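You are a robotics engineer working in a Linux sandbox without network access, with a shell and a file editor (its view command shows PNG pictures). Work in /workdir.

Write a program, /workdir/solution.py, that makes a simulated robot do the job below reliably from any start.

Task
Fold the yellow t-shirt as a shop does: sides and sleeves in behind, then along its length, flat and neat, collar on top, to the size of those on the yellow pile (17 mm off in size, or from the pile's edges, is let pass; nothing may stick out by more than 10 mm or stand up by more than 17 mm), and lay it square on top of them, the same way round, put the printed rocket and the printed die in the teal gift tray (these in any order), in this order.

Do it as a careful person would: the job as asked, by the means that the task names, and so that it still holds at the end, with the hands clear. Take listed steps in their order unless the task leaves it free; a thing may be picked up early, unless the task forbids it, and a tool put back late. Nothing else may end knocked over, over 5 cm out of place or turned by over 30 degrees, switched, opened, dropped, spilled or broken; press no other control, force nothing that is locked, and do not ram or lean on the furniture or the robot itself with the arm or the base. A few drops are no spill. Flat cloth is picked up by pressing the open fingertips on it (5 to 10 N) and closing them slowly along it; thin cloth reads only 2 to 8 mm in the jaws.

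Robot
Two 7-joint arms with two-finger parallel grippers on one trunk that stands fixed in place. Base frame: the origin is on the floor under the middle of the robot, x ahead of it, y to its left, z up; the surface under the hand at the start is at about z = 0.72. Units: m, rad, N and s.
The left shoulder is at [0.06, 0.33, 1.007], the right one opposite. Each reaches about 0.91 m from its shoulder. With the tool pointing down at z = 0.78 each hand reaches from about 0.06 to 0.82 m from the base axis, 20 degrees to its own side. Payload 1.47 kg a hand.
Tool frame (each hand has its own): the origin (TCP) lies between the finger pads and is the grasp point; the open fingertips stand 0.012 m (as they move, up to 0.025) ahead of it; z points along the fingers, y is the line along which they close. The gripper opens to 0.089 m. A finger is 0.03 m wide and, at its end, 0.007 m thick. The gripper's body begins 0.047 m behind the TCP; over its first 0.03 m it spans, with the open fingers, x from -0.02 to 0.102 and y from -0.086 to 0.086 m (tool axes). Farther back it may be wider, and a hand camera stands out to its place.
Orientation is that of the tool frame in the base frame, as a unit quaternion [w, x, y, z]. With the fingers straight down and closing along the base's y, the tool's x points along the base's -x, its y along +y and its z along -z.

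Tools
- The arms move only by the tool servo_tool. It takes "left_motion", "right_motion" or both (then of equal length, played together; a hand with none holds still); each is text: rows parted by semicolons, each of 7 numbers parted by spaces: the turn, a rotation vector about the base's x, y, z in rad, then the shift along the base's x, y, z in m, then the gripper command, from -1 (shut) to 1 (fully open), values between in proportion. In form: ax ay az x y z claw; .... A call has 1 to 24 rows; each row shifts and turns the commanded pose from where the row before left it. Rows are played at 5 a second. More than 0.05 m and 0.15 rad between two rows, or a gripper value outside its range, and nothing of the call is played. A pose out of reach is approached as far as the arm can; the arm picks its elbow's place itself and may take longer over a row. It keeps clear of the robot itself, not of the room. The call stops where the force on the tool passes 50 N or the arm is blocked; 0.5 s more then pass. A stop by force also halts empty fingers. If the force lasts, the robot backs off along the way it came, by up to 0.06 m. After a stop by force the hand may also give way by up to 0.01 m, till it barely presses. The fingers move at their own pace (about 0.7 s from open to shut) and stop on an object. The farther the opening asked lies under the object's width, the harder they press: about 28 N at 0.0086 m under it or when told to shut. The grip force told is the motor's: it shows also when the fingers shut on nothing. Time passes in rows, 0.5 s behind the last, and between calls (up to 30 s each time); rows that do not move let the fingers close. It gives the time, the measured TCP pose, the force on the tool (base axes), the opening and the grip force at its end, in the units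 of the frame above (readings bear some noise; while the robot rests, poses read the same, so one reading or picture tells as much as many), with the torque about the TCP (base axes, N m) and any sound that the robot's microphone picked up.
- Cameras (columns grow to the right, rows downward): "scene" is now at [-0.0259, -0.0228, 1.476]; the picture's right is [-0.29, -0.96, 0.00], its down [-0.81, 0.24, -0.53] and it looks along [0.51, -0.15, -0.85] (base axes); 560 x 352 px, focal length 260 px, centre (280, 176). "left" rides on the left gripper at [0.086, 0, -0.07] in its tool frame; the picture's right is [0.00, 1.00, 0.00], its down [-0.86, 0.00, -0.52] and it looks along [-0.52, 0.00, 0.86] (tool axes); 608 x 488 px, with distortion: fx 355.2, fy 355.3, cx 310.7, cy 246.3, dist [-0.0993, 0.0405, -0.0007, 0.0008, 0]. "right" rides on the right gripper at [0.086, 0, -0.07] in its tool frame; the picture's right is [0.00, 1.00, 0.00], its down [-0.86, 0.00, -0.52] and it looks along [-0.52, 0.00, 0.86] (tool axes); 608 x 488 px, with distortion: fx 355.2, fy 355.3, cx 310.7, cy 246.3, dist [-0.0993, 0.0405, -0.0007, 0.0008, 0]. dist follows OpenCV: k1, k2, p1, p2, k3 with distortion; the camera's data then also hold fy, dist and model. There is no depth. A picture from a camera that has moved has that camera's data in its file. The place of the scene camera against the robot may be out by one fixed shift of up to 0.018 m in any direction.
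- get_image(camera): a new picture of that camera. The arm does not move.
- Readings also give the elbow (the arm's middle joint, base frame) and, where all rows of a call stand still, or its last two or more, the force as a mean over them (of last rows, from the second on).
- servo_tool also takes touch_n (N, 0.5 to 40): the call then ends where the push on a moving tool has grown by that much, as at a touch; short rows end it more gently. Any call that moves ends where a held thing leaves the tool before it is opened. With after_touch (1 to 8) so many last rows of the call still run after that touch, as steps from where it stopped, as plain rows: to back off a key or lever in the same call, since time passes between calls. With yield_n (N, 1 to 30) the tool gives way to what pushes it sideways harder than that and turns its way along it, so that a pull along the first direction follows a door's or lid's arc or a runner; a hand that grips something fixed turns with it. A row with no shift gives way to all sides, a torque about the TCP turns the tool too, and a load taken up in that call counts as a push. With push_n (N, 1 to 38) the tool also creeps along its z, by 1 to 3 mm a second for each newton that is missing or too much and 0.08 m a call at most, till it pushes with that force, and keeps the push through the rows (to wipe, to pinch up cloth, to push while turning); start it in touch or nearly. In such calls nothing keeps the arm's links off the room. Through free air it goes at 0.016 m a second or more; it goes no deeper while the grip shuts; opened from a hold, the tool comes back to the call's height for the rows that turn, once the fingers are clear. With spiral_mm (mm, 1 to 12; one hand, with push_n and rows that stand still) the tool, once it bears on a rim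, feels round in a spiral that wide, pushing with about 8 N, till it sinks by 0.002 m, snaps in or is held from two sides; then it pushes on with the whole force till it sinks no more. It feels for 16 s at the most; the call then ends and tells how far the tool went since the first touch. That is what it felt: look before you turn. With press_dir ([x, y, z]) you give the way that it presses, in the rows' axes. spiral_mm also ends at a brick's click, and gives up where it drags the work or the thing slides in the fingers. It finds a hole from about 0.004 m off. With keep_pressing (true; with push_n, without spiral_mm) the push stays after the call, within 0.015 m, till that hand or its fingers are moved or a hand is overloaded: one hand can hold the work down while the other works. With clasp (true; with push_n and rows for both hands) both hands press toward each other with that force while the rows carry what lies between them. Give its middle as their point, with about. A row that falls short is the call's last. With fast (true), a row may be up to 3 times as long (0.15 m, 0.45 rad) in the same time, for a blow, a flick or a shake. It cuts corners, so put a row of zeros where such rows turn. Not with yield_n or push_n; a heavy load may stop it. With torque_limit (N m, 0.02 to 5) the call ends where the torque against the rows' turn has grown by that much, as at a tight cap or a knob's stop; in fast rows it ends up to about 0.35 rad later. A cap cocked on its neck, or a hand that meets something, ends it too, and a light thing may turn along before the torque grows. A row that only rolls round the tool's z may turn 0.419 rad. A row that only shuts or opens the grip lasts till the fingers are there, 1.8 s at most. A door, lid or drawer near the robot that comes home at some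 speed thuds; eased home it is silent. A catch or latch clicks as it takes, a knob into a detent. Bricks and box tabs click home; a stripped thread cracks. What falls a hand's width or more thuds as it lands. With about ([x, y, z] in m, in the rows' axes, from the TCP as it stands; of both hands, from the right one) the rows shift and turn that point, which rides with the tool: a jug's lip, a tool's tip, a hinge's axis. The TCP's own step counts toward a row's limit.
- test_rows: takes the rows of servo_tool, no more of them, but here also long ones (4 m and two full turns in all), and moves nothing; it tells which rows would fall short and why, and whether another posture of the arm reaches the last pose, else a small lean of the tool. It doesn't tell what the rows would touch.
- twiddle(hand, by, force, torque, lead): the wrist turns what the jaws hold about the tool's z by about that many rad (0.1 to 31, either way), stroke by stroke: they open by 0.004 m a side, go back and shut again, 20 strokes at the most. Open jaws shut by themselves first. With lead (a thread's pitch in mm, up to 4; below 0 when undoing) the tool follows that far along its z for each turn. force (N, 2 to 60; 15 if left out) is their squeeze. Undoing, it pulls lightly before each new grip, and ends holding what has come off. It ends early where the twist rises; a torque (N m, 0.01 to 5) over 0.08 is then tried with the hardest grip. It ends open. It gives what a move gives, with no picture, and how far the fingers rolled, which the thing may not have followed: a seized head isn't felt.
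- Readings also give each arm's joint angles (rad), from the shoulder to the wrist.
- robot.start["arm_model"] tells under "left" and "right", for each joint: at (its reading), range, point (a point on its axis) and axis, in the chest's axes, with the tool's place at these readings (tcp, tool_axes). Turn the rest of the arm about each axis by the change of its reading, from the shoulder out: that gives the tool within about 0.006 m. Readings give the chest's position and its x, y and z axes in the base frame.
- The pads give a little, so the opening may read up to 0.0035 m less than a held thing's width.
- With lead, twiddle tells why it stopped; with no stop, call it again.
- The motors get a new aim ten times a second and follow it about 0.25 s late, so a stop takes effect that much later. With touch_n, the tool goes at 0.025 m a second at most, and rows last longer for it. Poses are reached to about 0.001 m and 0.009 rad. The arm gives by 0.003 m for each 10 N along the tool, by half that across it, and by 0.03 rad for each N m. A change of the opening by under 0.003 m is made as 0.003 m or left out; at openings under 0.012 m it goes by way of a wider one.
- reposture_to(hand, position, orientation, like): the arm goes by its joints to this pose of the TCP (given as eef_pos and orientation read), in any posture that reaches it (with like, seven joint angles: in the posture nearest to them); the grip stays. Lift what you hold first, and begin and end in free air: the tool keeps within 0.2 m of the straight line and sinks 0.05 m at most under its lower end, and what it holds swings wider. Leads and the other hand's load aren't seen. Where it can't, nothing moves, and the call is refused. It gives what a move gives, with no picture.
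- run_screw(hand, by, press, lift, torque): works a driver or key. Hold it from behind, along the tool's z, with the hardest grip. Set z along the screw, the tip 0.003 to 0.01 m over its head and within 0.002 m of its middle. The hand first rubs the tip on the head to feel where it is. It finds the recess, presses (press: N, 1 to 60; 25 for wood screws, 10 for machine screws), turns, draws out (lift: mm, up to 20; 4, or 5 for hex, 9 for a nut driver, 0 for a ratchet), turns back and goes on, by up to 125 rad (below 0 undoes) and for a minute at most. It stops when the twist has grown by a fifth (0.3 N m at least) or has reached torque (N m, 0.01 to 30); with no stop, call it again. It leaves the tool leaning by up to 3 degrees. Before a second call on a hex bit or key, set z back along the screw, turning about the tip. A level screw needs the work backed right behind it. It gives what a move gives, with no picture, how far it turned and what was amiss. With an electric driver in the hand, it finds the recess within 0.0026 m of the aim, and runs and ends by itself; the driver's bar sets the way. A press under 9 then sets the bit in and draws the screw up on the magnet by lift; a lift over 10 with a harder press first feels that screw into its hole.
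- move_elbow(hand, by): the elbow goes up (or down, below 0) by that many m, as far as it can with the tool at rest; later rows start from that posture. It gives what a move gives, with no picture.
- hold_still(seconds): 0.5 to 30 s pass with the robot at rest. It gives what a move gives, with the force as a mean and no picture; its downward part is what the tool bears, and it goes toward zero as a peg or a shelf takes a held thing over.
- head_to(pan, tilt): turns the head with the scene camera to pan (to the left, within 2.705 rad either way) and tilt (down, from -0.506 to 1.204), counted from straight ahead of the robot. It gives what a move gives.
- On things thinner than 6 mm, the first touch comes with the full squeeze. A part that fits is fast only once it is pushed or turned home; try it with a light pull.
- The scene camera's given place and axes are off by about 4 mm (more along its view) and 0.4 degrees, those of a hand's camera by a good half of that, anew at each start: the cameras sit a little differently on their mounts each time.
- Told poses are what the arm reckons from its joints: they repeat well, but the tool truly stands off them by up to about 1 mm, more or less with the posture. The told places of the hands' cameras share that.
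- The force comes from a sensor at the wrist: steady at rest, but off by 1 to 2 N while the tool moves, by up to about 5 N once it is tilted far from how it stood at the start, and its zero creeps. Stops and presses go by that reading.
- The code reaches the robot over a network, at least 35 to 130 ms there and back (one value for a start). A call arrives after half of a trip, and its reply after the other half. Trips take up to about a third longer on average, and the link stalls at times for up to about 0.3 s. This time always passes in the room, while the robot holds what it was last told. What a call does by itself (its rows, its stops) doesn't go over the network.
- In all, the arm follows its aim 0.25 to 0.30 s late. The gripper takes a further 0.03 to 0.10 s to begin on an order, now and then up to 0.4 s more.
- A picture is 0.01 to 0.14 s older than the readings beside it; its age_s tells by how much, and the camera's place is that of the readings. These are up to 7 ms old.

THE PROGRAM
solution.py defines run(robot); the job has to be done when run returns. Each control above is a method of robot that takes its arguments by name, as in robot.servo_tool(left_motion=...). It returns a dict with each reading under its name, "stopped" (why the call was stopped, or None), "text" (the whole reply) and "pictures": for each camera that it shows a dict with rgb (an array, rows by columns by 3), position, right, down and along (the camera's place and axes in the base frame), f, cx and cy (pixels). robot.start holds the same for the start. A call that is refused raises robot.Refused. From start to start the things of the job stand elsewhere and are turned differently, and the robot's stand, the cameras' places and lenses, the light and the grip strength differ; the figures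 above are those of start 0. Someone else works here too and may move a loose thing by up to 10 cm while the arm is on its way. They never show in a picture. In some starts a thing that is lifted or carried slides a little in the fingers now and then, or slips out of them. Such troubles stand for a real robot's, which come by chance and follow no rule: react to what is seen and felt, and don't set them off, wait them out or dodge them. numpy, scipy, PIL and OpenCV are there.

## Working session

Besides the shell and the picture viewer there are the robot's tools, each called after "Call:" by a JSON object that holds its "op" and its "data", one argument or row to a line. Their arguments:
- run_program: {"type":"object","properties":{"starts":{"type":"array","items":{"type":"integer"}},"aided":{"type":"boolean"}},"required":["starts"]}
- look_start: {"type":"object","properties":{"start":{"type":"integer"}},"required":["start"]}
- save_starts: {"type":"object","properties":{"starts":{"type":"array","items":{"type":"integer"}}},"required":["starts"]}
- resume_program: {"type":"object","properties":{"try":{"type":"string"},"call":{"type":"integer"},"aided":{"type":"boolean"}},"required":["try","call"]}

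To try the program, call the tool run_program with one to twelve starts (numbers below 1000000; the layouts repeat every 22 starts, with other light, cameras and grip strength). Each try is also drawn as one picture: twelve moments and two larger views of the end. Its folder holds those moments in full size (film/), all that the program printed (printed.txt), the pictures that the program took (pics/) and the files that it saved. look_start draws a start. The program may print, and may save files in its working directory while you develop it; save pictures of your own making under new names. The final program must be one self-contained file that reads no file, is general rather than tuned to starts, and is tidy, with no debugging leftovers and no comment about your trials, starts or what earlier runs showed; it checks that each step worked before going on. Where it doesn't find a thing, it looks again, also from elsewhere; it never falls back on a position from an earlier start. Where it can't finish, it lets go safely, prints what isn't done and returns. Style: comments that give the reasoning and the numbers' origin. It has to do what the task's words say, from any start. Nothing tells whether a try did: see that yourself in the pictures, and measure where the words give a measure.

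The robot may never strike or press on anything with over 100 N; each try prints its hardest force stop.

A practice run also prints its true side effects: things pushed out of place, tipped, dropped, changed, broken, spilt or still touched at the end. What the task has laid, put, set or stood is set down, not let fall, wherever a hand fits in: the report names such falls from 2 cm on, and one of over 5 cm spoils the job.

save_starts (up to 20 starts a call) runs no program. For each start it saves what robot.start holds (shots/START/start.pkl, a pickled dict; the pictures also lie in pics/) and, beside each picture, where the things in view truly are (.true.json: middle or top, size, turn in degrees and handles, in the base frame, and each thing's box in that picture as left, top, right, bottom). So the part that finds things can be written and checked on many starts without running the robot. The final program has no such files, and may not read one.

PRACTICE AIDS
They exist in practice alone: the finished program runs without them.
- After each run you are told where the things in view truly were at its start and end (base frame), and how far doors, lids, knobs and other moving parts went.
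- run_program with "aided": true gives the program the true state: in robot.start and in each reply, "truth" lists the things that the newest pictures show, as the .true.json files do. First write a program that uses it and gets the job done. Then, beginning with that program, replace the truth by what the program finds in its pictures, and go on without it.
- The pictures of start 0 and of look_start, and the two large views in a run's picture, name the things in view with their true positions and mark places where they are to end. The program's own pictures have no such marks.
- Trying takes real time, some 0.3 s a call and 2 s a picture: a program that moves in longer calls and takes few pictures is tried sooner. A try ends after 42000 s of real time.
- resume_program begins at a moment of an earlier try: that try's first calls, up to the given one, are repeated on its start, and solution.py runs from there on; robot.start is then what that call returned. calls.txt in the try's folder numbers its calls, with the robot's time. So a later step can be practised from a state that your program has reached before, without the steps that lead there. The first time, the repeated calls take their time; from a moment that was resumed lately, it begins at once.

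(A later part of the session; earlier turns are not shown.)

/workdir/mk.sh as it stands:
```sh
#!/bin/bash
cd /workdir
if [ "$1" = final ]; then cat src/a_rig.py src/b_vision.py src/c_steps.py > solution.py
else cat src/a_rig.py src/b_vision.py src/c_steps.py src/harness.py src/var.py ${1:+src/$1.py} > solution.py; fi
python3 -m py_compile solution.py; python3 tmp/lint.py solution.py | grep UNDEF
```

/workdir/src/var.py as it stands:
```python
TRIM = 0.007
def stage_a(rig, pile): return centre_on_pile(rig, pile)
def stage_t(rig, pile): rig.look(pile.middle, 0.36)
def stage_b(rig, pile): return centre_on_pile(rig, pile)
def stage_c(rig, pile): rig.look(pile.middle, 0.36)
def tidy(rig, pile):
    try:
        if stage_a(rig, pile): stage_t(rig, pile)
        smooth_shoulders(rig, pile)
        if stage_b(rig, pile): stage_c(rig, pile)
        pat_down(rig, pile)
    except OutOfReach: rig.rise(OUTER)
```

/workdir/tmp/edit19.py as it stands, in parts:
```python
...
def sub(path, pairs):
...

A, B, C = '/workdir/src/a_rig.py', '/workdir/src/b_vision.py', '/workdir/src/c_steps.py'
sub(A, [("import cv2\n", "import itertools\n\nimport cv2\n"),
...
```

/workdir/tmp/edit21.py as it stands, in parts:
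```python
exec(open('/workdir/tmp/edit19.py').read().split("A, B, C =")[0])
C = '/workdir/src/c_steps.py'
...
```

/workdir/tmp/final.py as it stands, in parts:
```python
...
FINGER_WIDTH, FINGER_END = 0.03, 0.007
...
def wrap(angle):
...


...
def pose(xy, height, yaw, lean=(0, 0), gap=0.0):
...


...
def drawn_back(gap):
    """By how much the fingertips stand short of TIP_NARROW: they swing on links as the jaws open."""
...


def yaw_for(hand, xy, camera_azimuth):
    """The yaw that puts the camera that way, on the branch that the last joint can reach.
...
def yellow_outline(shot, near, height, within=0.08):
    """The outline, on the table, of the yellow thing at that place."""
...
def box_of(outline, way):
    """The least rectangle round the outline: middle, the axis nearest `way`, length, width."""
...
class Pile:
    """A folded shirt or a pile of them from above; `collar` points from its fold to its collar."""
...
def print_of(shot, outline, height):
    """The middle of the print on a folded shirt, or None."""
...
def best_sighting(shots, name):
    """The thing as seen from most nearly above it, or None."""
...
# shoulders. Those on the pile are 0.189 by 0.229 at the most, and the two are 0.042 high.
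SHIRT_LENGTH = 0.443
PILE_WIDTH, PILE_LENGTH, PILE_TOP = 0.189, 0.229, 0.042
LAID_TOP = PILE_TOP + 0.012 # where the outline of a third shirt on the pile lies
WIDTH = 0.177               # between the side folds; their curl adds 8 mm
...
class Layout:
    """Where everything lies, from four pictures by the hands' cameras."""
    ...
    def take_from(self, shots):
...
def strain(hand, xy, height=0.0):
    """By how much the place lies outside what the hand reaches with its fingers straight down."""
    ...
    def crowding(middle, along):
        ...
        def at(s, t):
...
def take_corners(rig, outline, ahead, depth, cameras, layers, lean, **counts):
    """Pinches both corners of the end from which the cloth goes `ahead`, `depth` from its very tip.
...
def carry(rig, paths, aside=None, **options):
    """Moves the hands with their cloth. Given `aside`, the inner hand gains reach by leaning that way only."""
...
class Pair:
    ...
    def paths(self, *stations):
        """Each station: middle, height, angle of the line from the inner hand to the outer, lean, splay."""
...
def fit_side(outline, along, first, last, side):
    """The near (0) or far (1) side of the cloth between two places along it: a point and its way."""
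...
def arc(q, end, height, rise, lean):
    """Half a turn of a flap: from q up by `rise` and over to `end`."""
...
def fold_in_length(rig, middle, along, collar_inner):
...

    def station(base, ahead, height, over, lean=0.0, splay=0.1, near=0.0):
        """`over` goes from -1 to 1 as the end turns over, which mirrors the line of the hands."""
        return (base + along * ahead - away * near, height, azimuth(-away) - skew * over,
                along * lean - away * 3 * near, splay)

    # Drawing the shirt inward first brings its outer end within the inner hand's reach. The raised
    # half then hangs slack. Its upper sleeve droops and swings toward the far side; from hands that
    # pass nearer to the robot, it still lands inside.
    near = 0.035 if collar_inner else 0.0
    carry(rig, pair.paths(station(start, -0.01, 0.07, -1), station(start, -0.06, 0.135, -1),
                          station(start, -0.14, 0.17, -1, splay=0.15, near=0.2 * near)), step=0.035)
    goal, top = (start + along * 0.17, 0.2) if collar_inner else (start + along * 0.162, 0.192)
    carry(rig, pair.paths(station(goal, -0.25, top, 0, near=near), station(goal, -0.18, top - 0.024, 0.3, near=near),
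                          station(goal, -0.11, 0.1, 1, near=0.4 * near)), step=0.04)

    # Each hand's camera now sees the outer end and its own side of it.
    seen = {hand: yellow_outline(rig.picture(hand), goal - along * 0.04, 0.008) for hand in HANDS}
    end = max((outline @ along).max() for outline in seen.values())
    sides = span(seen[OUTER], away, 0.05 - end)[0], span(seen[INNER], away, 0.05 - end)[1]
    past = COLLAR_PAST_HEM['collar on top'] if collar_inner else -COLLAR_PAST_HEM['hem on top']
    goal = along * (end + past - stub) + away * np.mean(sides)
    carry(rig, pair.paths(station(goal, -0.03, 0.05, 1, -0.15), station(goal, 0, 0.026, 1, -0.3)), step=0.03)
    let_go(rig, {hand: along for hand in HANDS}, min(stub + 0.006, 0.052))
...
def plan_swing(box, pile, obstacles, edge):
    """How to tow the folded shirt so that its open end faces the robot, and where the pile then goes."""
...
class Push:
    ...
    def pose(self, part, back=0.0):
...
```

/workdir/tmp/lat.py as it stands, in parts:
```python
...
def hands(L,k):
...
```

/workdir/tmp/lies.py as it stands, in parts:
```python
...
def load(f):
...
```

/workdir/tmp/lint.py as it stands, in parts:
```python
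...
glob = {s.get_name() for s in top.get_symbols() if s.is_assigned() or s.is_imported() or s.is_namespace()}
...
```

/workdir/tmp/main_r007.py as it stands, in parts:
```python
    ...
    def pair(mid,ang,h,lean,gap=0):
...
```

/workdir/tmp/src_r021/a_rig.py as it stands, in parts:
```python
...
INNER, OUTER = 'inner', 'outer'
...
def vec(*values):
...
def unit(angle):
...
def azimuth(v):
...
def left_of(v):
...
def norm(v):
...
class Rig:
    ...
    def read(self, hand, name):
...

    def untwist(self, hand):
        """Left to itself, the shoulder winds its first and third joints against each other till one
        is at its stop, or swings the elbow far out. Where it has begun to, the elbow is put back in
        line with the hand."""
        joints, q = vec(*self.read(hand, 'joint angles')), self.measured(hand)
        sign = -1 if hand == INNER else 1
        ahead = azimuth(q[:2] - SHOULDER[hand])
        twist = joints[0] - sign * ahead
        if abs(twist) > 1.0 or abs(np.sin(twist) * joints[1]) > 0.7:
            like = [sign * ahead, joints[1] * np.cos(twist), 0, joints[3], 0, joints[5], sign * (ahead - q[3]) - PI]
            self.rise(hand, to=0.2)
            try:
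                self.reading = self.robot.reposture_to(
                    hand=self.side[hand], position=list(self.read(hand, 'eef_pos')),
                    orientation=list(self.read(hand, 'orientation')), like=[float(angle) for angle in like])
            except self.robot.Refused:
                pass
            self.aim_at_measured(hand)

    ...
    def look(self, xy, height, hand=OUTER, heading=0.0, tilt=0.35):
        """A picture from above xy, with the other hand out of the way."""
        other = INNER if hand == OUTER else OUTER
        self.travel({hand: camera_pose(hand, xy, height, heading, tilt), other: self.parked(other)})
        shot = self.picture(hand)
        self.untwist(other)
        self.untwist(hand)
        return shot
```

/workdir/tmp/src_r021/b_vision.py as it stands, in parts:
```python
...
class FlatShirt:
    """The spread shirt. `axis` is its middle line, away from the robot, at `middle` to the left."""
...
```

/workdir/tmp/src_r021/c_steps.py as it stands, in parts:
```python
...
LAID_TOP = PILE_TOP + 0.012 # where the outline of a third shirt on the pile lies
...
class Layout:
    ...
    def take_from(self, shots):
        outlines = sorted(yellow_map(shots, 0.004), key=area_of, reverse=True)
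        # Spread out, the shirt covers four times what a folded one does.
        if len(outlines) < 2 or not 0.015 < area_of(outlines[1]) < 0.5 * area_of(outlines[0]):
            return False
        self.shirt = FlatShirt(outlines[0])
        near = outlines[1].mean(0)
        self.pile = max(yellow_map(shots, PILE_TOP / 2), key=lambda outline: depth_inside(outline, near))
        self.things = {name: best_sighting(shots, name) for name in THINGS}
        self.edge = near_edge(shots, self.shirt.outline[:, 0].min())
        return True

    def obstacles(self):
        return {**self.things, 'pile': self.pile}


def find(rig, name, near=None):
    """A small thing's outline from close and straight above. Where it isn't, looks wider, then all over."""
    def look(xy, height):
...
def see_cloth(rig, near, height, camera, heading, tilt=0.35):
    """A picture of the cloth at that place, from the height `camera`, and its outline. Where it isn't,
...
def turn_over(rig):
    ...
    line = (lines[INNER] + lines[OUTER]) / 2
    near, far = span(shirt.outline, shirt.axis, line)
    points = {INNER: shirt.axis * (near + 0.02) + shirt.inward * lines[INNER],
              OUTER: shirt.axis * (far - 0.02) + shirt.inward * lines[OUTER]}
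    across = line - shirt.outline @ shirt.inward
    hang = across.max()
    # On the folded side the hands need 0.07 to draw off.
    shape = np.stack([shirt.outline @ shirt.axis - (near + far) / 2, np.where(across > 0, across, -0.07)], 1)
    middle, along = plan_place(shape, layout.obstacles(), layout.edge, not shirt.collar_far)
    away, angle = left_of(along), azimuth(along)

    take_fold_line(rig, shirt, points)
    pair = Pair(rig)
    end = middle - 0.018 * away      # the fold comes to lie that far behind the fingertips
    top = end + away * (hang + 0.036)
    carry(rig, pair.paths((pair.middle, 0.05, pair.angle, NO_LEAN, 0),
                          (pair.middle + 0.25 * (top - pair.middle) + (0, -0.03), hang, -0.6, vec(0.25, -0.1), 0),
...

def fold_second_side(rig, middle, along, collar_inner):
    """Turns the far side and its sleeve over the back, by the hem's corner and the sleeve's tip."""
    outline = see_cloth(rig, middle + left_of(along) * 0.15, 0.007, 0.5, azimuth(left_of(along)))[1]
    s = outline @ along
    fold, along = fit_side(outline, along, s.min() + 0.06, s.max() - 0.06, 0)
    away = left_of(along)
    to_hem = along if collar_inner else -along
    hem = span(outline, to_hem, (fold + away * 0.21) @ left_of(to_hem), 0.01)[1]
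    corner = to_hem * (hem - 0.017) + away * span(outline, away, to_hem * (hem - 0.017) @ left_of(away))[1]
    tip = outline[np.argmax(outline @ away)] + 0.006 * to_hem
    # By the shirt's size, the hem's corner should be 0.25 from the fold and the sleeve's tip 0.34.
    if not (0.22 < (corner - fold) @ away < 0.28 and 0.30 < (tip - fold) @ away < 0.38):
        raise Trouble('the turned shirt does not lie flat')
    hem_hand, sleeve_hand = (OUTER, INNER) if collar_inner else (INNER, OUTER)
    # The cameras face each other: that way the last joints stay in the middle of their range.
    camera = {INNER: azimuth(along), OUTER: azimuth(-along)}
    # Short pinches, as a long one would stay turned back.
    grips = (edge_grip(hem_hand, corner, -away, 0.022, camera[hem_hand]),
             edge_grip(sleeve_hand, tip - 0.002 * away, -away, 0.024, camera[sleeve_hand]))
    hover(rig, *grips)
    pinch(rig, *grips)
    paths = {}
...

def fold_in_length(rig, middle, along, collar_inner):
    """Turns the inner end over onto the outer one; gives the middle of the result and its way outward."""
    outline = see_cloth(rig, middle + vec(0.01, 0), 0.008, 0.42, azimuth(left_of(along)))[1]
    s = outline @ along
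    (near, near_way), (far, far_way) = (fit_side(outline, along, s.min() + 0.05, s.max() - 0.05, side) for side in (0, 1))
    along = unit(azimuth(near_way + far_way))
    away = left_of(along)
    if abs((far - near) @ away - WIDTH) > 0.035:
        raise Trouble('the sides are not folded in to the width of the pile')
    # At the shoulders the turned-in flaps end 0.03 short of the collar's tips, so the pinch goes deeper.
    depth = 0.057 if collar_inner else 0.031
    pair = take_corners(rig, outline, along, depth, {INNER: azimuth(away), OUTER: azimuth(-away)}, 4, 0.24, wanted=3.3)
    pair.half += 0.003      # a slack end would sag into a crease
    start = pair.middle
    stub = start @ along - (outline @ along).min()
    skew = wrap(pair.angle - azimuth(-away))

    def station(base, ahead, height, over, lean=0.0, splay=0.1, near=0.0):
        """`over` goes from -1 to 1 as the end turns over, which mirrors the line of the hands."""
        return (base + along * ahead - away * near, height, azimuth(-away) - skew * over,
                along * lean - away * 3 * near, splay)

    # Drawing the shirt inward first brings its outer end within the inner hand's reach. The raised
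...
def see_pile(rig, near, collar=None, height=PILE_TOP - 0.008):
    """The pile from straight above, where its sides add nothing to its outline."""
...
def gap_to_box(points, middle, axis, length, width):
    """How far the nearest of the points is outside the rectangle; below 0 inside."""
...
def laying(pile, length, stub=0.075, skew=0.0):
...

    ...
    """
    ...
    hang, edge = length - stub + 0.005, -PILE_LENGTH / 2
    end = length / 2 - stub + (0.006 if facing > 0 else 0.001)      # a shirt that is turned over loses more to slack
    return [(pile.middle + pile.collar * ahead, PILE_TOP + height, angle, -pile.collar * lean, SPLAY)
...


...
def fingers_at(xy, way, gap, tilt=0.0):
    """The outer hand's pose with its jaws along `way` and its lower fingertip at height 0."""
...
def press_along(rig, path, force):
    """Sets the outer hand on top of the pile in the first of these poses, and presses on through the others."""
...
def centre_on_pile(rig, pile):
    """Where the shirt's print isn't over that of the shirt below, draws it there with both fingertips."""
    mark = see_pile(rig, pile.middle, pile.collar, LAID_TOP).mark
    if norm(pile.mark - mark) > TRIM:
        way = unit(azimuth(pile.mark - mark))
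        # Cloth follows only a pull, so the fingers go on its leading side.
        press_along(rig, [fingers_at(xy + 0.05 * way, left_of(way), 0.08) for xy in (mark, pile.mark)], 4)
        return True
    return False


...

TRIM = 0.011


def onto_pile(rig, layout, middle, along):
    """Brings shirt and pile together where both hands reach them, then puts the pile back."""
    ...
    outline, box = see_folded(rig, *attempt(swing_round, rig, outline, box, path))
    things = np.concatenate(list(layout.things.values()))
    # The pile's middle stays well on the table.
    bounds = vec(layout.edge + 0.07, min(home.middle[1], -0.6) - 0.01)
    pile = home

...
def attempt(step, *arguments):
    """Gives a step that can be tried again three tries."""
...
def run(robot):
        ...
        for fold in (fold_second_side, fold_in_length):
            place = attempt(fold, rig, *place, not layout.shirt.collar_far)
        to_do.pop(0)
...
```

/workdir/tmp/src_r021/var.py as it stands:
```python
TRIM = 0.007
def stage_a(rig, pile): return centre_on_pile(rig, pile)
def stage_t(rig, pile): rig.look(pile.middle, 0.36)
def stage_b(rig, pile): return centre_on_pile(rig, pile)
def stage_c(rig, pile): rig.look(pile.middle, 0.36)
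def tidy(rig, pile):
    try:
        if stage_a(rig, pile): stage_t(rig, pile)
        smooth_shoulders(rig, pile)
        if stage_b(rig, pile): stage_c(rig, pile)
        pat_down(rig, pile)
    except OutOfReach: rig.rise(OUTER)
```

```bash
cd /workdir; cat > tmp/edit23.py <<'E'
exec(open('/workdir/tmp/edit19.py').read().split("A, B, C =")[0])
A, B, C = ('/workdir/src/%s.py' % n for n in ('a_rig', 'b_vision', 'c_steps'))
sub(A, [
("    def untwist(self, hand):", "    def untwist(self, hand, limit=1.0):"),
("""        is at its stop, or swings the elbow far out. Where it has begun to, the elbow is put back in
        line with the hand.\"\"\"""", """        is at its stop, or swings the elbow far out. Where it is wound by more than the limit, the
        elbow is put back in line with the hand.\"\"\""""),
("if abs(twist) > 1.0 or", "if abs(twist) > limit or"),
("        self.untwist(other)\n", "        self.untwist(other, 0.3)        # wound farther, its forearm would be in the way of two-handed work\n"),
])
sub(C, [
("""    def obstacles(self):
        return {**self.things, 'pile': self.pile}
""", """    def obstacles(self):
        return {**self.things, 'pile': self.pile}

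    def small_things(self):
        return np.concatenate(list(self.things.values()))
"""),
("""        self.shirt = FlatShirt(outlines[0])
""", """        self.shirt = FlatShirt(outlines[0])
        self.collar_inner = not self.shirt.collar_far       # the inner hand takes the near end
"""),
("layout.edge, not shirt.collar_far)", "layout.edge, layout.collar_inner)"),
("def fold_second_side(rig, middle, along, collar_inner):", "def fold_second_side(rig, layout, middle, along):"),
("    to_hem = along if collar_inner else -along", "    to_hem = along if layout.collar_inner else -along"),
("(OUTER, INNER) if collar_inner else (INNER, OUTER)", "(OUTER, INNER) if layout.collar_inner else (INNER, OUTER)"),
("def fold_in_length(rig, middle, along, collar_inner):", "def fold_in_length(rig, layout, middle, along):"),
("""    outline = see_cloth(rig, middle + vec(0.01, 0), 0.008, 0.42, azimuth(left_of(along)))[1]
""", """    collar_inner = layout.collar_inner
    outline = see_cloth(rig, middle + vec(0.01, 0), 0.008, 0.42, azimuth(left_of(along)))[1]
"""),
("""    start = pair.middle
    stub = start @ along - (outline @ along).min()
""", """    stub = pair.middle @ along - (outline @ along).min()
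    # The fold comes to lie 0.05 behind where the hands are, and the finger that tows it needs 0.045
    # more. Where something stands there, all that follows is done farther out.
    room = gap_to_box(layout.small_things(), pair.middle, along, 0, 0.08)
    start = pair.middle + along * np.clip(0.095 - room, 0, 0.035)
"""),
("(0.006 if facing > 0 else 0.001)", "(0.01 if facing > 0 else 0.006)"),
("""    mark = see_pile(rig, pile.middle, pile.collar, LAID_TOP).mark
    if norm(pile.mark - mark) > TRIM:
        way = unit(azimuth(pile.mark - mark))
        # Cloth follows only a pull, so the fingers go on its leading side.
        press_along(rig, [fingers_at(xy + 0.05 * way, left_of(way), 0.08) for xy in (mark, pile.mark)], 4)
        return True
    return False
""", """    mark = see_pile(rig, pile.middle, pile.collar, LAID_TOP).mark
    goal = pile.mark + 0.004 * pile.collar      # the new shirt has that much more cloth below its print
    if norm(goal - mark) > 0.007:               # two looks at one print differ by less
        way = unit(azimuth(goal - mark))
        # Cloth follows only a pull, so the fingers go on its leading side.
        press_along(rig, [fingers_at(xy + 0.05 * way, left_of(way), 0.08) for xy in (mark, goal)], 4)
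"""),
("TRIM = 0.011\n\n\n", ""),
("    things = np.concatenate(list(layout.things.values()))\n", "    things = layout.small_things()\n"),
("place = attempt(fold, rig, *place, not layout.shirt.collar_far)", "place = attempt(fold, rig, layout, *place)"),
])
E
python3 tmp/edit23.py; : > src/var.py; ./mk.sh final; python3 tmp/lint.py solution.py; awk 'length>120{print FILENAME":"FNR": "$0}' src/a_rig.py src/b_vision.py src/c_steps.py; cat tmp/mock.py | head -60
```

```text
unused local .Rig._fill_in self
unused local .Rig.move onward
unused local .Rig.rise to
unused local .contours_of least
unused local .yellow_outline height
unused local .rectangle middle
unused local .rectangle axis
unused local .rectangle length
unused local .rectangle width
unused local .best_sighting name
unused local .Layout.__init__ height
unused local .Layout.__init__ aside
unused local .Layout.__init__ x
unused local .Layout.__init__ tilt
unused local .Grip.closing self
unused local .Grip.closing q
unused local .pinch layers
unused local .carry aside
unused local .Pair.paths self
unused local .Pair.paths stations
unused local .Pair.paths sign
unused local .fit_side outline
unused local .fit_side side
unused local .laying angle
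unused local .swing_round q
unused local .make_push slack
unused local .centre_on_pile way
unused local .smooth_shoulders start
unused local .smooth_shoulders way
unused local .plan_grip middle
unused local .plan_grip body
unused globals ['SHIRT_LENGTH', 'run']
unused attrs set()
long 662 128
long 933 121
long 949 122
long 1056 127
long 1265 123
long 1286 121
long 1410 123
src/c_steps.py:121:         return (20 * (crowding(middle, along) + overhang) + strain(INNER, at(*second_grip)) + strain(INNER, at(0, WIDTH - 0.02))
src/c_steps.py:392:         paths[hand] = arc(q, q[:2] - away * (2 * flap - slack) - to_hem * aside, height, 0.55 * flap - 0.012, away * 0.3)
src/c_steps.py:408:     (near, near_way), (far, far_way) = (fit_side(outline, along, s.min() + 0.05, s.max() - 0.05, side) for side in (0, 1))
src/c_steps.py:515:                 cost = 0.04 * abs(wrap(azimuth(place.collar) - azimuth(pile.collar))) + 0.03 * norm(place.middle - pile.middle)
src/c_steps.py:724:     aim = Pile(pile.middle + inward * ((pair.middle - middle) @ left - 0.004), unit(azimuth(pile.collar - 0.035 * inward)))
src/c_steps.py:745:     return pose(xy, (gap / 2 + FINGER_END) * np.sin(tilt) - drawn_back(gap), yaw_for(OUTER, xy, camera), way * tilt, gap)
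src/c_steps.py:869:     xy, heading, size, spare, _ = min(((xy + unit(heading) * off, heading, size, spare, off) for xy, heading, size in holds
"""mock.py RUNDIR: smoke test of solution.py with an ideal robot and the pictures of an earlier run"""
import sys, os, glob, json, pickle, traceback, cv2, numpy as np
from scipy.spatial.transform import Rotation as R
d = os.path.abspath(sys.argv[1]); s = int(d.split('start')[-1])
os.makedirs(f'/workdir/tmp/mock_start{s}', exist_ok=True); os.chdir(f'/workdir/tmp/mock_start{s}')
files = sorted(glob.glob(d + '/p*.json'))
def pick(*keys, no=()): return [f for f in files if any(k in os.path.basename(f) for k in keys) and not any(k in os.path.basename(f) for k in no)]
piles = pick('see_pile')
Q = {'Layout': files[:4], 'take_fold_line': pick('take_fold_line') or files[:1] + pick('seen_at'), 'fold_second_side': pick('fold_second_side'), 'fold_in_length': pick('fold_in_length'),
     'see_folded': pick('see_package', 'see_folded'), 'see_pile': piles[:1], 'lay_on_pile': pick('lay_on_pile', no=['see_package', 'see_folded']), 'put_in_tray': pick('put_in_tray'), 'find': pick('find'), 'stereo': files[:1]}
class Refused(Exception): pass
class Robot:
    Refused = Refused
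    def __init__(s):
        s.start = pickle.load(open('/workdir/shots/0/start.pkl', 'rb')); s.t = 0
        s.p = {h: np.array(s.start[h + '_eef_pos']) for h in ('left', 'right')}
        s.r = {h: R.from_quat(np.roll(s.start[h + '_orientation'], -1)) for h in s.p}
        s.yaw = dict.fromkeys(s.p, 0.); s.o = dict.fromkeys(s.p, .089); s.calls = 0
    def reply(s, push=False):
        L = {'t': s.t, 'stopped': None, 'text': ''}
        for h, sg in (('left', 1), ('right', -1)):
            az = np.arctan2(s.p[h][1] - .33 * sg, s.p[h][0] - .06)
            L.update({h + '_eef_pos': list(s.p[h]), h + '_orientation': list(np.roll(s.r[h].as_quat(), 1)), h + '_contact_force': [0, 0, 6 * push], h + '_torque': [0, 0, 0],
                      h + '_opening': s.o[h], h + '_joint angles': [-sg * az, 0, 0, 1, 0, 1, sg * (s.yaw[h] - az) - np.pi]})
        return L
    def servo_tool(s, left_motion=None, right_motion=None, **o):
        names = [f.name for f in traceback.extract_stack()]; s.calls += 1
        if left_motion and right_motion: assert left_motion.count(';') == right_motion.count(';')
        for h, m in (('left', left_motion), ('right', right_motion)):
            if not m: continue
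            rows = np.array([[float(v) for v in r.split()] for r in m.split(';')]); assert len(rows) <= 24
            for r in rows:
                assert np.linalg.norm(r[:3]) <= .15 and np.linalg.norm(r[3:6]) <= .05 and abs(r[6]) <= 1, r
                s.p[h] = s.p[h] + r[3:6]; s.r[h] = R.from_rotvec(r[:3]) * s.r[h]; s.yaw[h] += r[2]
                s.o[h] = max((r[6] + 1) / 2 * .089, .025 if 'put_in_tray' in names else .006)
        s.t += .5 + .2 * len(rows)
        return s.reply('push_n' in o)
    def reposture_to(s, **k): return s.reply()
    def get_image(s, camera):
        names = [f.name for f in traceback.extract_stack()][::-1]
        key = next((n for n in names if n in Q), 'Layout')
        f = Q[key].pop(0) if len(Q[key]) > 1 else Q[key][0]
        j = json.load(open(f)); j['rgb'] = cv2.imread(f[:-5] + '.png')[:, :, ::-1].copy(); t = j.pop('truth'); j.pop('mirror')
        if key == 'see_pile':
            import inspect
            fr = next(x.frame for x in inspect.stack() if x.function == 'see_pile'); near, collar = fr.f_locals['near'], fr.f_locals['collar']
            if collar is not None:
                home = next(x.frame for x in inspect.stack() if x.function == 'onto_pile').f_locals['home']; m = fr.f_locals['rig'].mirror
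                rot = R.from_rotvec([0, 0, m[1] * (np.arctan2(collar[1], collar[0]) - np.arctan2(home.collar[1], home.collar[0]))])
                j['position'] = rot.apply(np.array(j['position']) - np.r_[home.middle, 0] * m) + np.r_[near, 0] * m
                for a in ('right', 'down', 'along'): j[a] = rot.apply(j[a])
        return {'pictures': {camera: j}, 'truth': t}
G = {'__name__': 'solution'}
exec(compile(open('/workdir/solution.py').read(), '/workdir/solution.py', 'exec'), G)
r = Robot(); G['run'](r); print('calls', r.calls, 'time', round(r.t))
```

```bash
cd /workdir; cat src/b_vision.py
```

```text
# ----------------------------------------------------------------------------------- seeing

def camera_matrix(shot):
    return np.array([[shot['f'], 0, shot['cx']], [0, shot.get('fy', shot['f']), shot['cy']], [0, 0, 1]], float)


def to_table(shot, pixels, height):
    """Where the rays of these pixels meet the level plane at that height."""
    rays = cv2.undistortPoints(np.asarray(pixels, float).reshape(-1, 1, 2), camera_matrix(shot),
                               vec(*shot['dist']))[:, 0]
    rays = rays[:, :1] * shot['right'] + rays[:, 1:] * shot['down'] + shot['along']
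    drop = TABLE_Z + height - shot['position'][2]
    return shot['position'][:2] + rays[:, :2] * drop / np.minimum(rays[:, 2:], -1e-3)


def to_pixels(shot, xy, height):
    """The pixels of points at that height; those far outside the lens's field land at -1."""
    offset = np.concatenate([xy, np.full_like(xy[..., :1], TABLE_Z + height)], -1) - shot['position']
    depth = np.maximum(offset @ shot['along'], 1e-3)
    x, y = offset @ shot['right'] / depth, offset @ shot['down'] / depth
    k1, k2, p1, p2, k3 = shot['dist']
    r2 = np.minimum(x * x + y * y, 2.0)
    radial = 1 + k1 * r2 + k2 * r2 ** 2 + k3 * r2 ** 3
    x, y = (x * radial + 2 * p1 * x * y + p2 * (r2 + 2 * x * x),
            y * radial + p1 * (r2 + 2 * y * y) + 2 * p2 * x * y)
    matrix = camera_matrix(shot)
    pixels = np.stack([matrix[0, 0] * x + matrix[0, 2], matrix[1, 1] * y + matrix[1, 2]], -1)
    return np.where(r2[..., None] < 2.0, pixels, -1).astype(np.float32)


def colours(shot):
    """Masks by colour. The grey table gives the white balance; ratios make them blind to shade."""
    if 'colours' not in shot:
        rgb = cv2.GaussianBlur(shot['rgb'].astype(np.float32), (0, 0), 0.8) + 3
        greyish = (rgb.min(2) > 0.65 * rgb.max(2)) & (rgb.min(2) > 45)
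        if greyish.mean() > 0.03:
            grey = np.median(rgb[greyish], axis=0)
            rgb *= grey.mean() / grey
        r, g, b = np.moveaxis(rgb, 2, 0)
        # The shirts have blue/green near 0.27 and wood near 0.5. Halfway to grey, 0.6, is where
        # a blurred edge truly lies, so the wider test counts next to the narrow one.
        warm = (g > 0.6 * r) & (g < 1.05 * r) & (r > 35)
        sure = cv2.morphologyEx((warm & (b < 0.42 * g)).astype(np.uint8), cv2.MORPH_OPEN, np.ones((3, 3)))
        masks = {'yellow': warm & (b < 0.6 * g) & (cv2.dilate(sure, np.ones((7, 7))) > 0),
                 'print': (b > 0.95 * r) & (b > 1.08 * g),
                 'rocket': (r > 1.9 * g) & (r > 1.9 * b) & (r > 25),
                 'die': (b > 1.28 * r) & (b > 1.2 * g) & (b > 25),
                 'tray': (g > 1.3 * r) & (b > 1.2 * r) & (b < 1.2 * g) & (g > 20),
                 'grey': rgb.min(2) > 0.75 * rgb.max(2)}
        shot['colours'] = {name: mask.astype(np.uint8) for name, mask in masks.items()}
    return shot['colours']


def contours_of(mask, least=20):
    found = cv2.findContours(mask, cv2.RETR_EXTERNAL, cv2.CHAIN_APPROX_NONE)[0]
    return [contour[:, 0] for contour in found if len(contour) >= least]


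def clear_of_fingers(shot):
    """The part of a hand camera's picture in which the wide open fingers never stand."""
    rows, columns = shot['rgb'].shape[:2]
    finger = vec((.20, .59), (.32, .59), (.35, .74), (.27, 1), (0, 1), (0, .87), (.11, .79))
    fingers = [(corners * (columns, rows)).astype(np.int32) for corners in (finger, (1.02, 0) + finger * (-1, 1))]
    return cv2.fillPoly(np.ones((rows, columns), np.uint8), fingers, 0)


def area_of(outline):
    return cv2.contourArea(outline.astype(np.float32))


def depth_inside(outline, xy):
    """How far the point lies inside the outline; below 0 outside."""
    return cv2.pointPolygonTest(outline.astype(np.float32), (float(xy[0]), float(xy[1])), True)


def yellow_outline(shot, near, height, within=0.08):
    """The outline, on the table, of the yellow thing at that place."""
    outlines = [to_table(shot, contour, height) for contour in contours_of(colours(shot)['yellow'], 150)]
    best = max(outlines, key=lambda outline: depth_inside(outline, near), default=None)
    if best is None or depth_inside(best, near) < -within:
        raise Trouble('no yellow cloth is seen where it should lie')
    return best


def yellow_area(shot, middle, way, length, width):
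    """How much of this patch of the table shows yellow."""
    steps = np.linspace(-0.5, 0.5, 61)
    points = middle + steps[:, None, None] * way * length + steps[None, :, None] * left_of(way) * width
    yellow = colours(shot)['yellow'].astype(np.float32)
    return length * width * float(cv2.remap(yellow, to_pixels(shot, points, 0.002), None, cv2.INTER_LINEAR).mean())


def lies_there(shot, colour, outline, height, around):
    """Whether, within 0.1 of that place, a thing still fills its outline and no more. Left out are
    the lower part of the picture, where the fingers are, and 12 mm on either side of the outline."""
    steps = np.linspace(-0.1, 0.1, 21)
    points = around + np.stack(np.meshgrid(steps, steps), -1).reshape(-1, 2)
    rows, columns = shot['rgb'].shape[:2]
    wrong = []
    for point, (column, row) in zip(points, to_pixels(shot, points, height).astype(int)):
        depth = depth_inside(outline, point)
        if abs(depth) > 0.012 and 0 < column < columns and 0 < row < 0.55 * rows:
            wrong.append(colours(shot)['grey' if depth > 0 else colour][row, column] > 0)
    return sum(wrong) <= 0.12 * len(wrong)


def yellow_map(shots, height, cell=0.002):
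    """The outlines of all that is yellow within the arms' reach, put together from several pictures."""
    corner = vec(0.12, -0.9)
    grid = np.stack(np.meshgrid(np.arange(corner[0], 1.02, cell), np.arange(corner[1], 0.9, cell)), -1)
    votes = np.zeros(grid.shape[:2], np.float32)
    for shot in shots:
        pixels = to_pixels(shot, grid, height)
        seen = cv2.remap(clear_of_fingers(shot), pixels, None, cv2.INTER_NEAREST)
        yellow = cv2.remap(colours(shot)['yellow'].astype(np.float32), pixels, None, cv2.INTER_LINEAR)
        # The steeper a view, the less the height of a thing shifts its outline.
        slant = np.linalg.norm(grid - shot['position'][:2], axis=-1)
        votes += seen * (yellow - 0.5) * np.exp(-(slant / 0.2) ** 2)
    mask = cv2.morphologyEx((votes > 0).astype(np.uint8), cv2.MORPH_OPEN, np.ones((3, 3)))
    return [corner + contour * cell for contour in contours_of(mask, 100)]


def near_edge(shots, limit):
    """The x of the table's near edge: the farthest step in brightness, short of `limit`, that runs
    all across. The table's own shading changes by under 3 % in 8 mm; its edge by 25 % or more."""
    x, y = np.arange(0.14, limit, 0.002), np.arange(-0.35, 0.351, 0.01)
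    edges = []
    for slant in (-0.03, 0, 0.03):
        grid = np.stack(np.broadcast_arrays(x[None] + slant * y[:, None], y[:, None]), -1)
        lanes = []
        for shot in shots:
            pixels = to_pixels(shot, grid, 0)
            seen = cv2.remap(clear_of_fingers(shot), pixels, None, cv2.INTER_NEAREST) > 0
            light = np.log(cv2.remap(shot['rgb'].astype(np.float32), pixels, None, cv2.INTER_LINEAR) + 8)
            lanes.append(np.where(seen[:, 4:] & seen[:, :-4], abs(light[:, 4:] - light[:, :-4]).mean(2), np.nan))
        lanes = np.ma.masked_invalid(np.concatenate(lanes))
        edges += list(x[2:-2][(lanes.count(0) > 25) & (np.ma.median(lanes, 0).filled(0) > 0.15)])
    return float(max(edges, default=limit))


def span(outline, way, at, half=0.005):
    """How far the outline goes back and forth along `way`, in the lane `at` to the left of it."""
    lane = outline[abs(outline @ left_of(way) - at) <= half] @ way
    if len(lane) < 2:
        raise Trouble('the cloth has not the shape that it should have')
    return float(lane.min()), float(lane.max())


def box_of(outline, way):
    """The least rectangle round the outline: middle, the axis nearest `way`, length, width."""
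    angle = np.radians(cv2.minAreaRect((outline * 1000).astype(np.float32))[2])
    axis = max((unit(angle + i * PI / 2) for i in range(4)), key=lambda axis: axis @ way)
    s, t = outline @ axis, outline @ left_of(axis)
    middle = axis * (s.min() + s.max()) / 2 + left_of(axis) * (t.min() + t.max()) / 2
    return middle, axis, float(np.ptp(s)), float(np.ptp(t))


def shift_onto(points, outline, guess):
    """The shift that lays the points on the outline, and how far off they stay on average."""
    for _ in range(30):
        gaps = outline[None] - (points + guess)[:, None]
        nearest = gaps[np.arange(len(points)), np.linalg.norm(gaps, axis=2).argmin(1)]
        guess = guess + 1.5 * nearest.mean(0)
    return guess, float(np.linalg.norm(nearest, axis=1).mean())


def rectangle(middle, axis, length, width):
    corners = [middle + axis * length * i / 2 + left_of(axis) * width * j / 2
               for i, j in ((1, 1), (-1, 1), (-1, -1), (1, -1), (1, 1))]
    return np.concatenate([np.linspace(a, b, 20, endpoint=False) for a, b in zip(corners, corners[1:])])


class FlatShirt:
    """The spread shirt. `axis` is its middle line, away from the robot, at `middle` to the left."""

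    def __init__(self, outline):
        def lopsidedness(angle):
            axis = unit(angle)
            s, t = outline @ axis, outline @ left_of(axis)
            mirrored = np.stack([s, 2 * centre @ left_of(axis) - t], 1)[::4]
            gaps = np.linalg.norm(mirrored[:, None] - np.stack([s, t], 1)[None], axis=2)
            return float(gaps.min(1).mean())

        moments = cv2.moments((outline * 1000).astype(np.float32))
        centre = vec(moments['m10'], moments['m01']) / moments['m00'] / 1000
        angle = min(np.radians(np.arange(-45, 46, 3)), key=lopsidedness)
        angle = min(angle + np.radians(np.arange(-2, 2.1, 0.25)), key=lopsidedness)
        self.outline, self.centre = outline, centre
        self.axis = unit(angle)
        self.inward = left_of(self.axis)
        self.middle = centre @ self.inward
        # The sleeves, where the shirt is widest, are nearer to the collar than to the hem.
        sleeve = outline[np.argmax(abs(outline @ self.inward - self.middle))]
        self.collar_far = bool((sleeve - centre) @ self.axis > 0)


class Pile:
    """A folded shirt or a pile of them from above; `collar` points from its fold to its collar."""

    def __init__(self, middle, collar, length=0.0, width=0.0, mark=None):
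        self.middle, self.collar, self.length, self.width, self.mark = middle, collar, length, width, mark


def print_of(shot, outline, height):
    """The middle of the print on a folded shirt, or None."""
    inside = np.zeros_like(colours(shot)['print'])
    cv2.fillPoly(inside, [np.round(to_pixels(shot, outline, height)).astype(np.int32)], 1)
    rows, columns = np.nonzero(cv2.erode(inside, np.ones((9, 9))) & colours(shot)['print'])
    return to_table(shot, np.stack([columns, rows], 1), height + 0.005).mean(0) if len(rows) >= 100 else None


# Height, and least and greatest area as seen from above, with room for slanting views.
THINGS = {'rocket': (0.062, 0.0003, 0.004), 'die': (0.028, 0.0004, 0.003), 'tray': (0.03, 0.008, 0.035)}


def sightings(shot, name):
    """The outlines of what has that thing's colour and size and stands on the table or in the tray."""
    height, least, greatest = THINGS[name]
    masks = colours(shot)
    mask = cv2.morphologyEx(masks[name], cv2.MORPH_CLOSE, np.ones((3, 3)))
    clear = cv2.erode(clear_of_fingers(shot), np.ones((5, 5)), borderValue=0)
    found = []
    for contour in contours_of(mask):
        hull = cv2.fillPoly(np.zeros_like(mask), [cv2.convexHull(contour)], 1)
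        rim = contours_of(hull, 1)[0]
        ring = cv2.dilate(hull, np.ones((15, 15))) > cv2.dilate(hull, np.ones((7, 7)))
        # Glare can leave only the die's edges blue; like the tray, it is as large as its hull.
        outline = to_table(shot, contour if name == 'rocket' else rim, height / 2)
        x, y = outline.mean(0)
        if (least < area_of(to_table(shot, rim, height / 2)) < greatest and 0.15 < x < 1.0 and abs(y) < 0.7
                and clear[rim[:, 1], rim[:, 0]].mean() > 0.8 and (masks['grey'] | masks['tray'])[ring].mean() > 0.55):
            found.append(outline)
    return found


def best_sighting(shots, name):
    """The thing as seen from most nearly above it, or None."""
    seen = [(norm(outline.mean(0) - shot['position'][:2]), outline)
            for shot in shots for outline in sightings(shot, name)]
    return min(seen, key=lambda pair: pair[0])[1] if seen else None
```

```bash
cd /workdir; cat > tmp/edit23b.py <<'E'
exec(open('/workdir/tmp/edit19.py').read().split("A, B, C =")[0])
A, B, C = ('/workdir/src/%s.py' % n for n in ('a_rig', 'b_vision', 'c_steps'))
sub(C, [
("SHIRT_LENGTH = 0.443\n", ""),
("""        return (20 * (crowding(middle, along) + overhang) + strain(INNER, at(*second_grip)) + strain(INNER, at(0, WIDTH - 0.02))
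                + strain(OUTER, at(-inner_end, -0.04)) + strain(OUTER, at(0, 0.02))
""", """        return (20 * (crowding(middle, along) + overhang)
                + strain(INNER, at(*second_grip)) + strain(INNER, at(0, WIDTH - 0.02))
                + strain(OUTER, at(-inner_end, -0.04)) + strain(OUTER, at(0, 0.02))
"""),
("""        paths[hand] = arc(q, q[:2] - away * (2 * flap - slack) - to_hem * aside, height, 0.55 * flap - 0.012, away * 0.3)
""", """        end = q[:2] - away * (2 * flap - slack) - to_hem * aside
        paths[hand] = arc(q, end, height, 0.55 * flap - 0.012, away * 0.3)
"""),
("""    (near, near_way), (far, far_way) = (fit_side(outline, along, s.min() + 0.05, s.max() - 0.05, side) for side in (0, 1))
""", """    near, near_way = fit_side(outline, along, s.min() + 0.05, s.max() - 0.05, 0)
    far, far_way = fit_side(outline, along, s.min() + 0.05, s.max() - 0.05, 1)
"""),
("""                cost = 0.04 * abs(wrap(azimuth(place.collar) - azimuth(pile.collar))) + 0.03 * norm(place.middle - pile.middle)
""", """                cost = (0.04 * abs(wrap(azimuth(place.collar) - azimuth(pile.collar)))
                        + 0.03 * norm(place.middle - pile.middle))
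"""),
("""    aim = Pile(pile.middle + inward * ((pair.middle - middle) @ left - 0.004), unit(azimuth(pile.collar - 0.035 * inward)))
""", """    aim = Pile(pile.middle + inward * ((pair.middle - middle) @ left - 0.004),
               unit(azimuth(pile.collar - 0.035 * inward)))
"""),
("""    return pose(xy, (gap / 2 + FINGER_END) * np.sin(tilt) - drawn_back(gap), yaw_for(OUTER, xy, camera), way * tilt, gap)
""", """    height = (gap / 2 + FINGER_END) * np.sin(tilt) - drawn_back(gap)
    return pose(xy, height, yaw_for(OUTER, xy, camera), way * tilt, gap)
"""),
("""    xy, heading, size, spare, _ = min(((xy + unit(heading) * off, heading, size, spare, off) for xy, heading, size in holds
                                       for spare in (0.032, 0.016) for off in (0, -0.006, 0.006)), key=cost)
""", """    grips = [(xy + unit(heading) * off, heading, size, spare, off)
             for xy, heading, size in holds for spare in (0.032, 0.016) for off in (0, -0.006, 0.006)]
    xy, heading, size, spare, _ = min(grips, key=cost)
"""),
("""    def station(base, ahead, height, over, lean=0.0, splay=0.1, near=0.0):
        \"\"\"`over` goes from -1 to 1 as the end turns over, which mirrors the line of the hands.\"\"\"
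        return (base + along * ahead - away * near, height, azimuth(-away) - skew * over,
                along * lean - away * 3 * near, splay)
""", """    def station(base, ahead, height, over, lean=0.0, splay=0.1, nearer=0.0):
        \"\"\"`over` goes from -1 to 1 as the end turns over, which mirrors the line of the hands.\"\"\"
        return (base + along * ahead - away * nearer, height, azimuth(-away) - skew * over,
                along * lean - away * 3 * nearer, splay)
"""),
("    near = 0.035 if collar_inner else 0.0\n", "    nearer = 0.035 if collar_inner else 0.0\n"),
("splay=0.15, near=0.2 * near)", "splay=0.15, nearer=0.2 * nearer)"),
("""    carry(rig, pair.paths(station(goal, -0.25, top, 0, near=near), station(goal, -0.18, top - 0.024, 0.3, near=near),
                          station(goal, -0.11, 0.1, 1, near=0.4 * near)), step=0.04)
""", """    carry(rig, pair.paths(station(goal, -0.25, top, 0, nearer=nearer),
                          station(goal, -0.18, top - 0.024, 0.3, nearer=nearer),
                          station(goal, -0.11, 0.1, 1, nearer=0.4 * nearer)), step=0.04)
"""),
])
E
python3 tmp/edit23b.py; ./mk.sh final; cp solution.py tmp/final.py; python3 tmp/lint.py solution.py | grep -v "unused local"; ./mk.sh; python3 tmp/mock.py runs/021_start223; python3 tmp/mock.py runs/021_start220; cat > tmp/t7.py <<'E'
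exec(open('/workdir/tmp/lies.py').read().split("if __name__")[0])
import re
for run in ('021_start227','020_start205','021_start225','021_start220','021_start228'):
    fs=sorted(glob.glob(f'/workdir/runs/{run}/p*.json')); shots=[load(f)[0] for f in fs[:4]]
    L=Layout.__new__(Layout); L.take_from(shots)
    for n in L.things:
        if L.things[n] is None:
            L.things[n]=best_sighting([load(f)[0] for f in fs if 'find' in f][:3],n)
    log=open(f'/workdir/runs/{run}/log.txt').read().split('\n')
    k=[k for k,l in enumerate(log) if 'fold_in_length.take_corners.pinch n=7' in l]
    P=[np.array(re.search(r'\[(.*?)\]',log[i+1]).group(1).split(),float)[:2] for i in k]
    mid=np.mean(P,0); room=gap_to_box(L.small_things(),mid,vec(0,-1),0,.08); spare=np.clip(.095-room,0,.035)
    print(run,'room',round(room,3),'spare',round(spare,3))
    f=[f for f in fs if 'see_folded' in f]
    if not f: continue
    o=yellow_outline(load(f[0])[0],vec(.41,-.13),.009); sh=load([f for f in fs if 'see_pile' in f][0])[0]; po=yellow_outline(sh,L.pile.mean(0),.034); mk=print_of(sh,po,.034); home=Pile(*box_of(po,po.mean(0)-mk),mk)
    for d in (0,spare,.035):
        b=box_of(o+(0,-d),vec(0,1)); path,st=plan_swing(b,home,L.obstacles(),L.edge)
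        print('  ',d,'hitch',path[0][0].round(3),path[-1][0].round(3),round(path[-1][1],2),'station',st.middle.round(3),round(np.degrees(azimuth(st.collar))))
E
python3 tmp/t7.py
```

```text
unused globals ['run']
unused attrs set()
calls 180 time 301
calls 175 time 282
021_start227 room 0.061 spare 0.034
   0 hitch [ 0.428 -0.052] [ 0.741 -0.068] 0.42 station [ 0.441 -0.39 ] 25
   0.03383990398954806 hitch [ 0.428 -0.086] [ 0.741 -0.102] 0.42 station [ 0.441 -0.42 ] 25
   0.035 hitch [ 0.428 -0.087] [ 0.741 -0.103] 0.42 station [ 0.441 -0.435] 25
020_start205 room 0.056 spare 0.035
   0 hitch [ 0.43  -0.063] [ 0.624 -0.175] 0.21 station [ 0.441 -0.465] 25
   0.035 hitch [ 0.43  -0.094] [ 0.78  -0.155] 0.21 station [ 0.441 -0.42 ] 25
   0.035 hitch [ 0.43  -0.094] [ 0.78  -0.155] 0.21 station [ 0.441 -0.42 ] 25
021_start225 room 0.087 spare 0.008
021_start220 room 0.078 spare 0.017
   0 hitch [ 0.427 -0.017] [ 0.768 -0.171] 0.0 station [ 0.41  -0.375] 25
   0.017377586354685323 hitch [ 0.418 -0.031] [ 0.709 -0.042] 0.42 station [ 0.41  -0.375] 18
   0.035 hitch [ 0.418 -0.045] [ 0.707 -0.041] 0.42 station [ 0.41  -0.375] 18
021_start228 room 0.075 spare 0.02
   0 hitch [0.434 0.011] [ 0.667 -0.038] 0.42 station [ 0.41  -0.375] 18
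   0.020318089844257967 hitch [ 0.434 -0.01 ] [ 0.704 -0.042] 0.42 station [ 0.41  -0.375] 18
   0.035 hitch [ 0.434 -0.021] [ 0.7   -0.041] 0.42 station [ 0.41  -0.375] 18
```

```bash
cd /workdir; ./mk.sh; cp -r src tmp/src_r023
```

```text
(no output)
```

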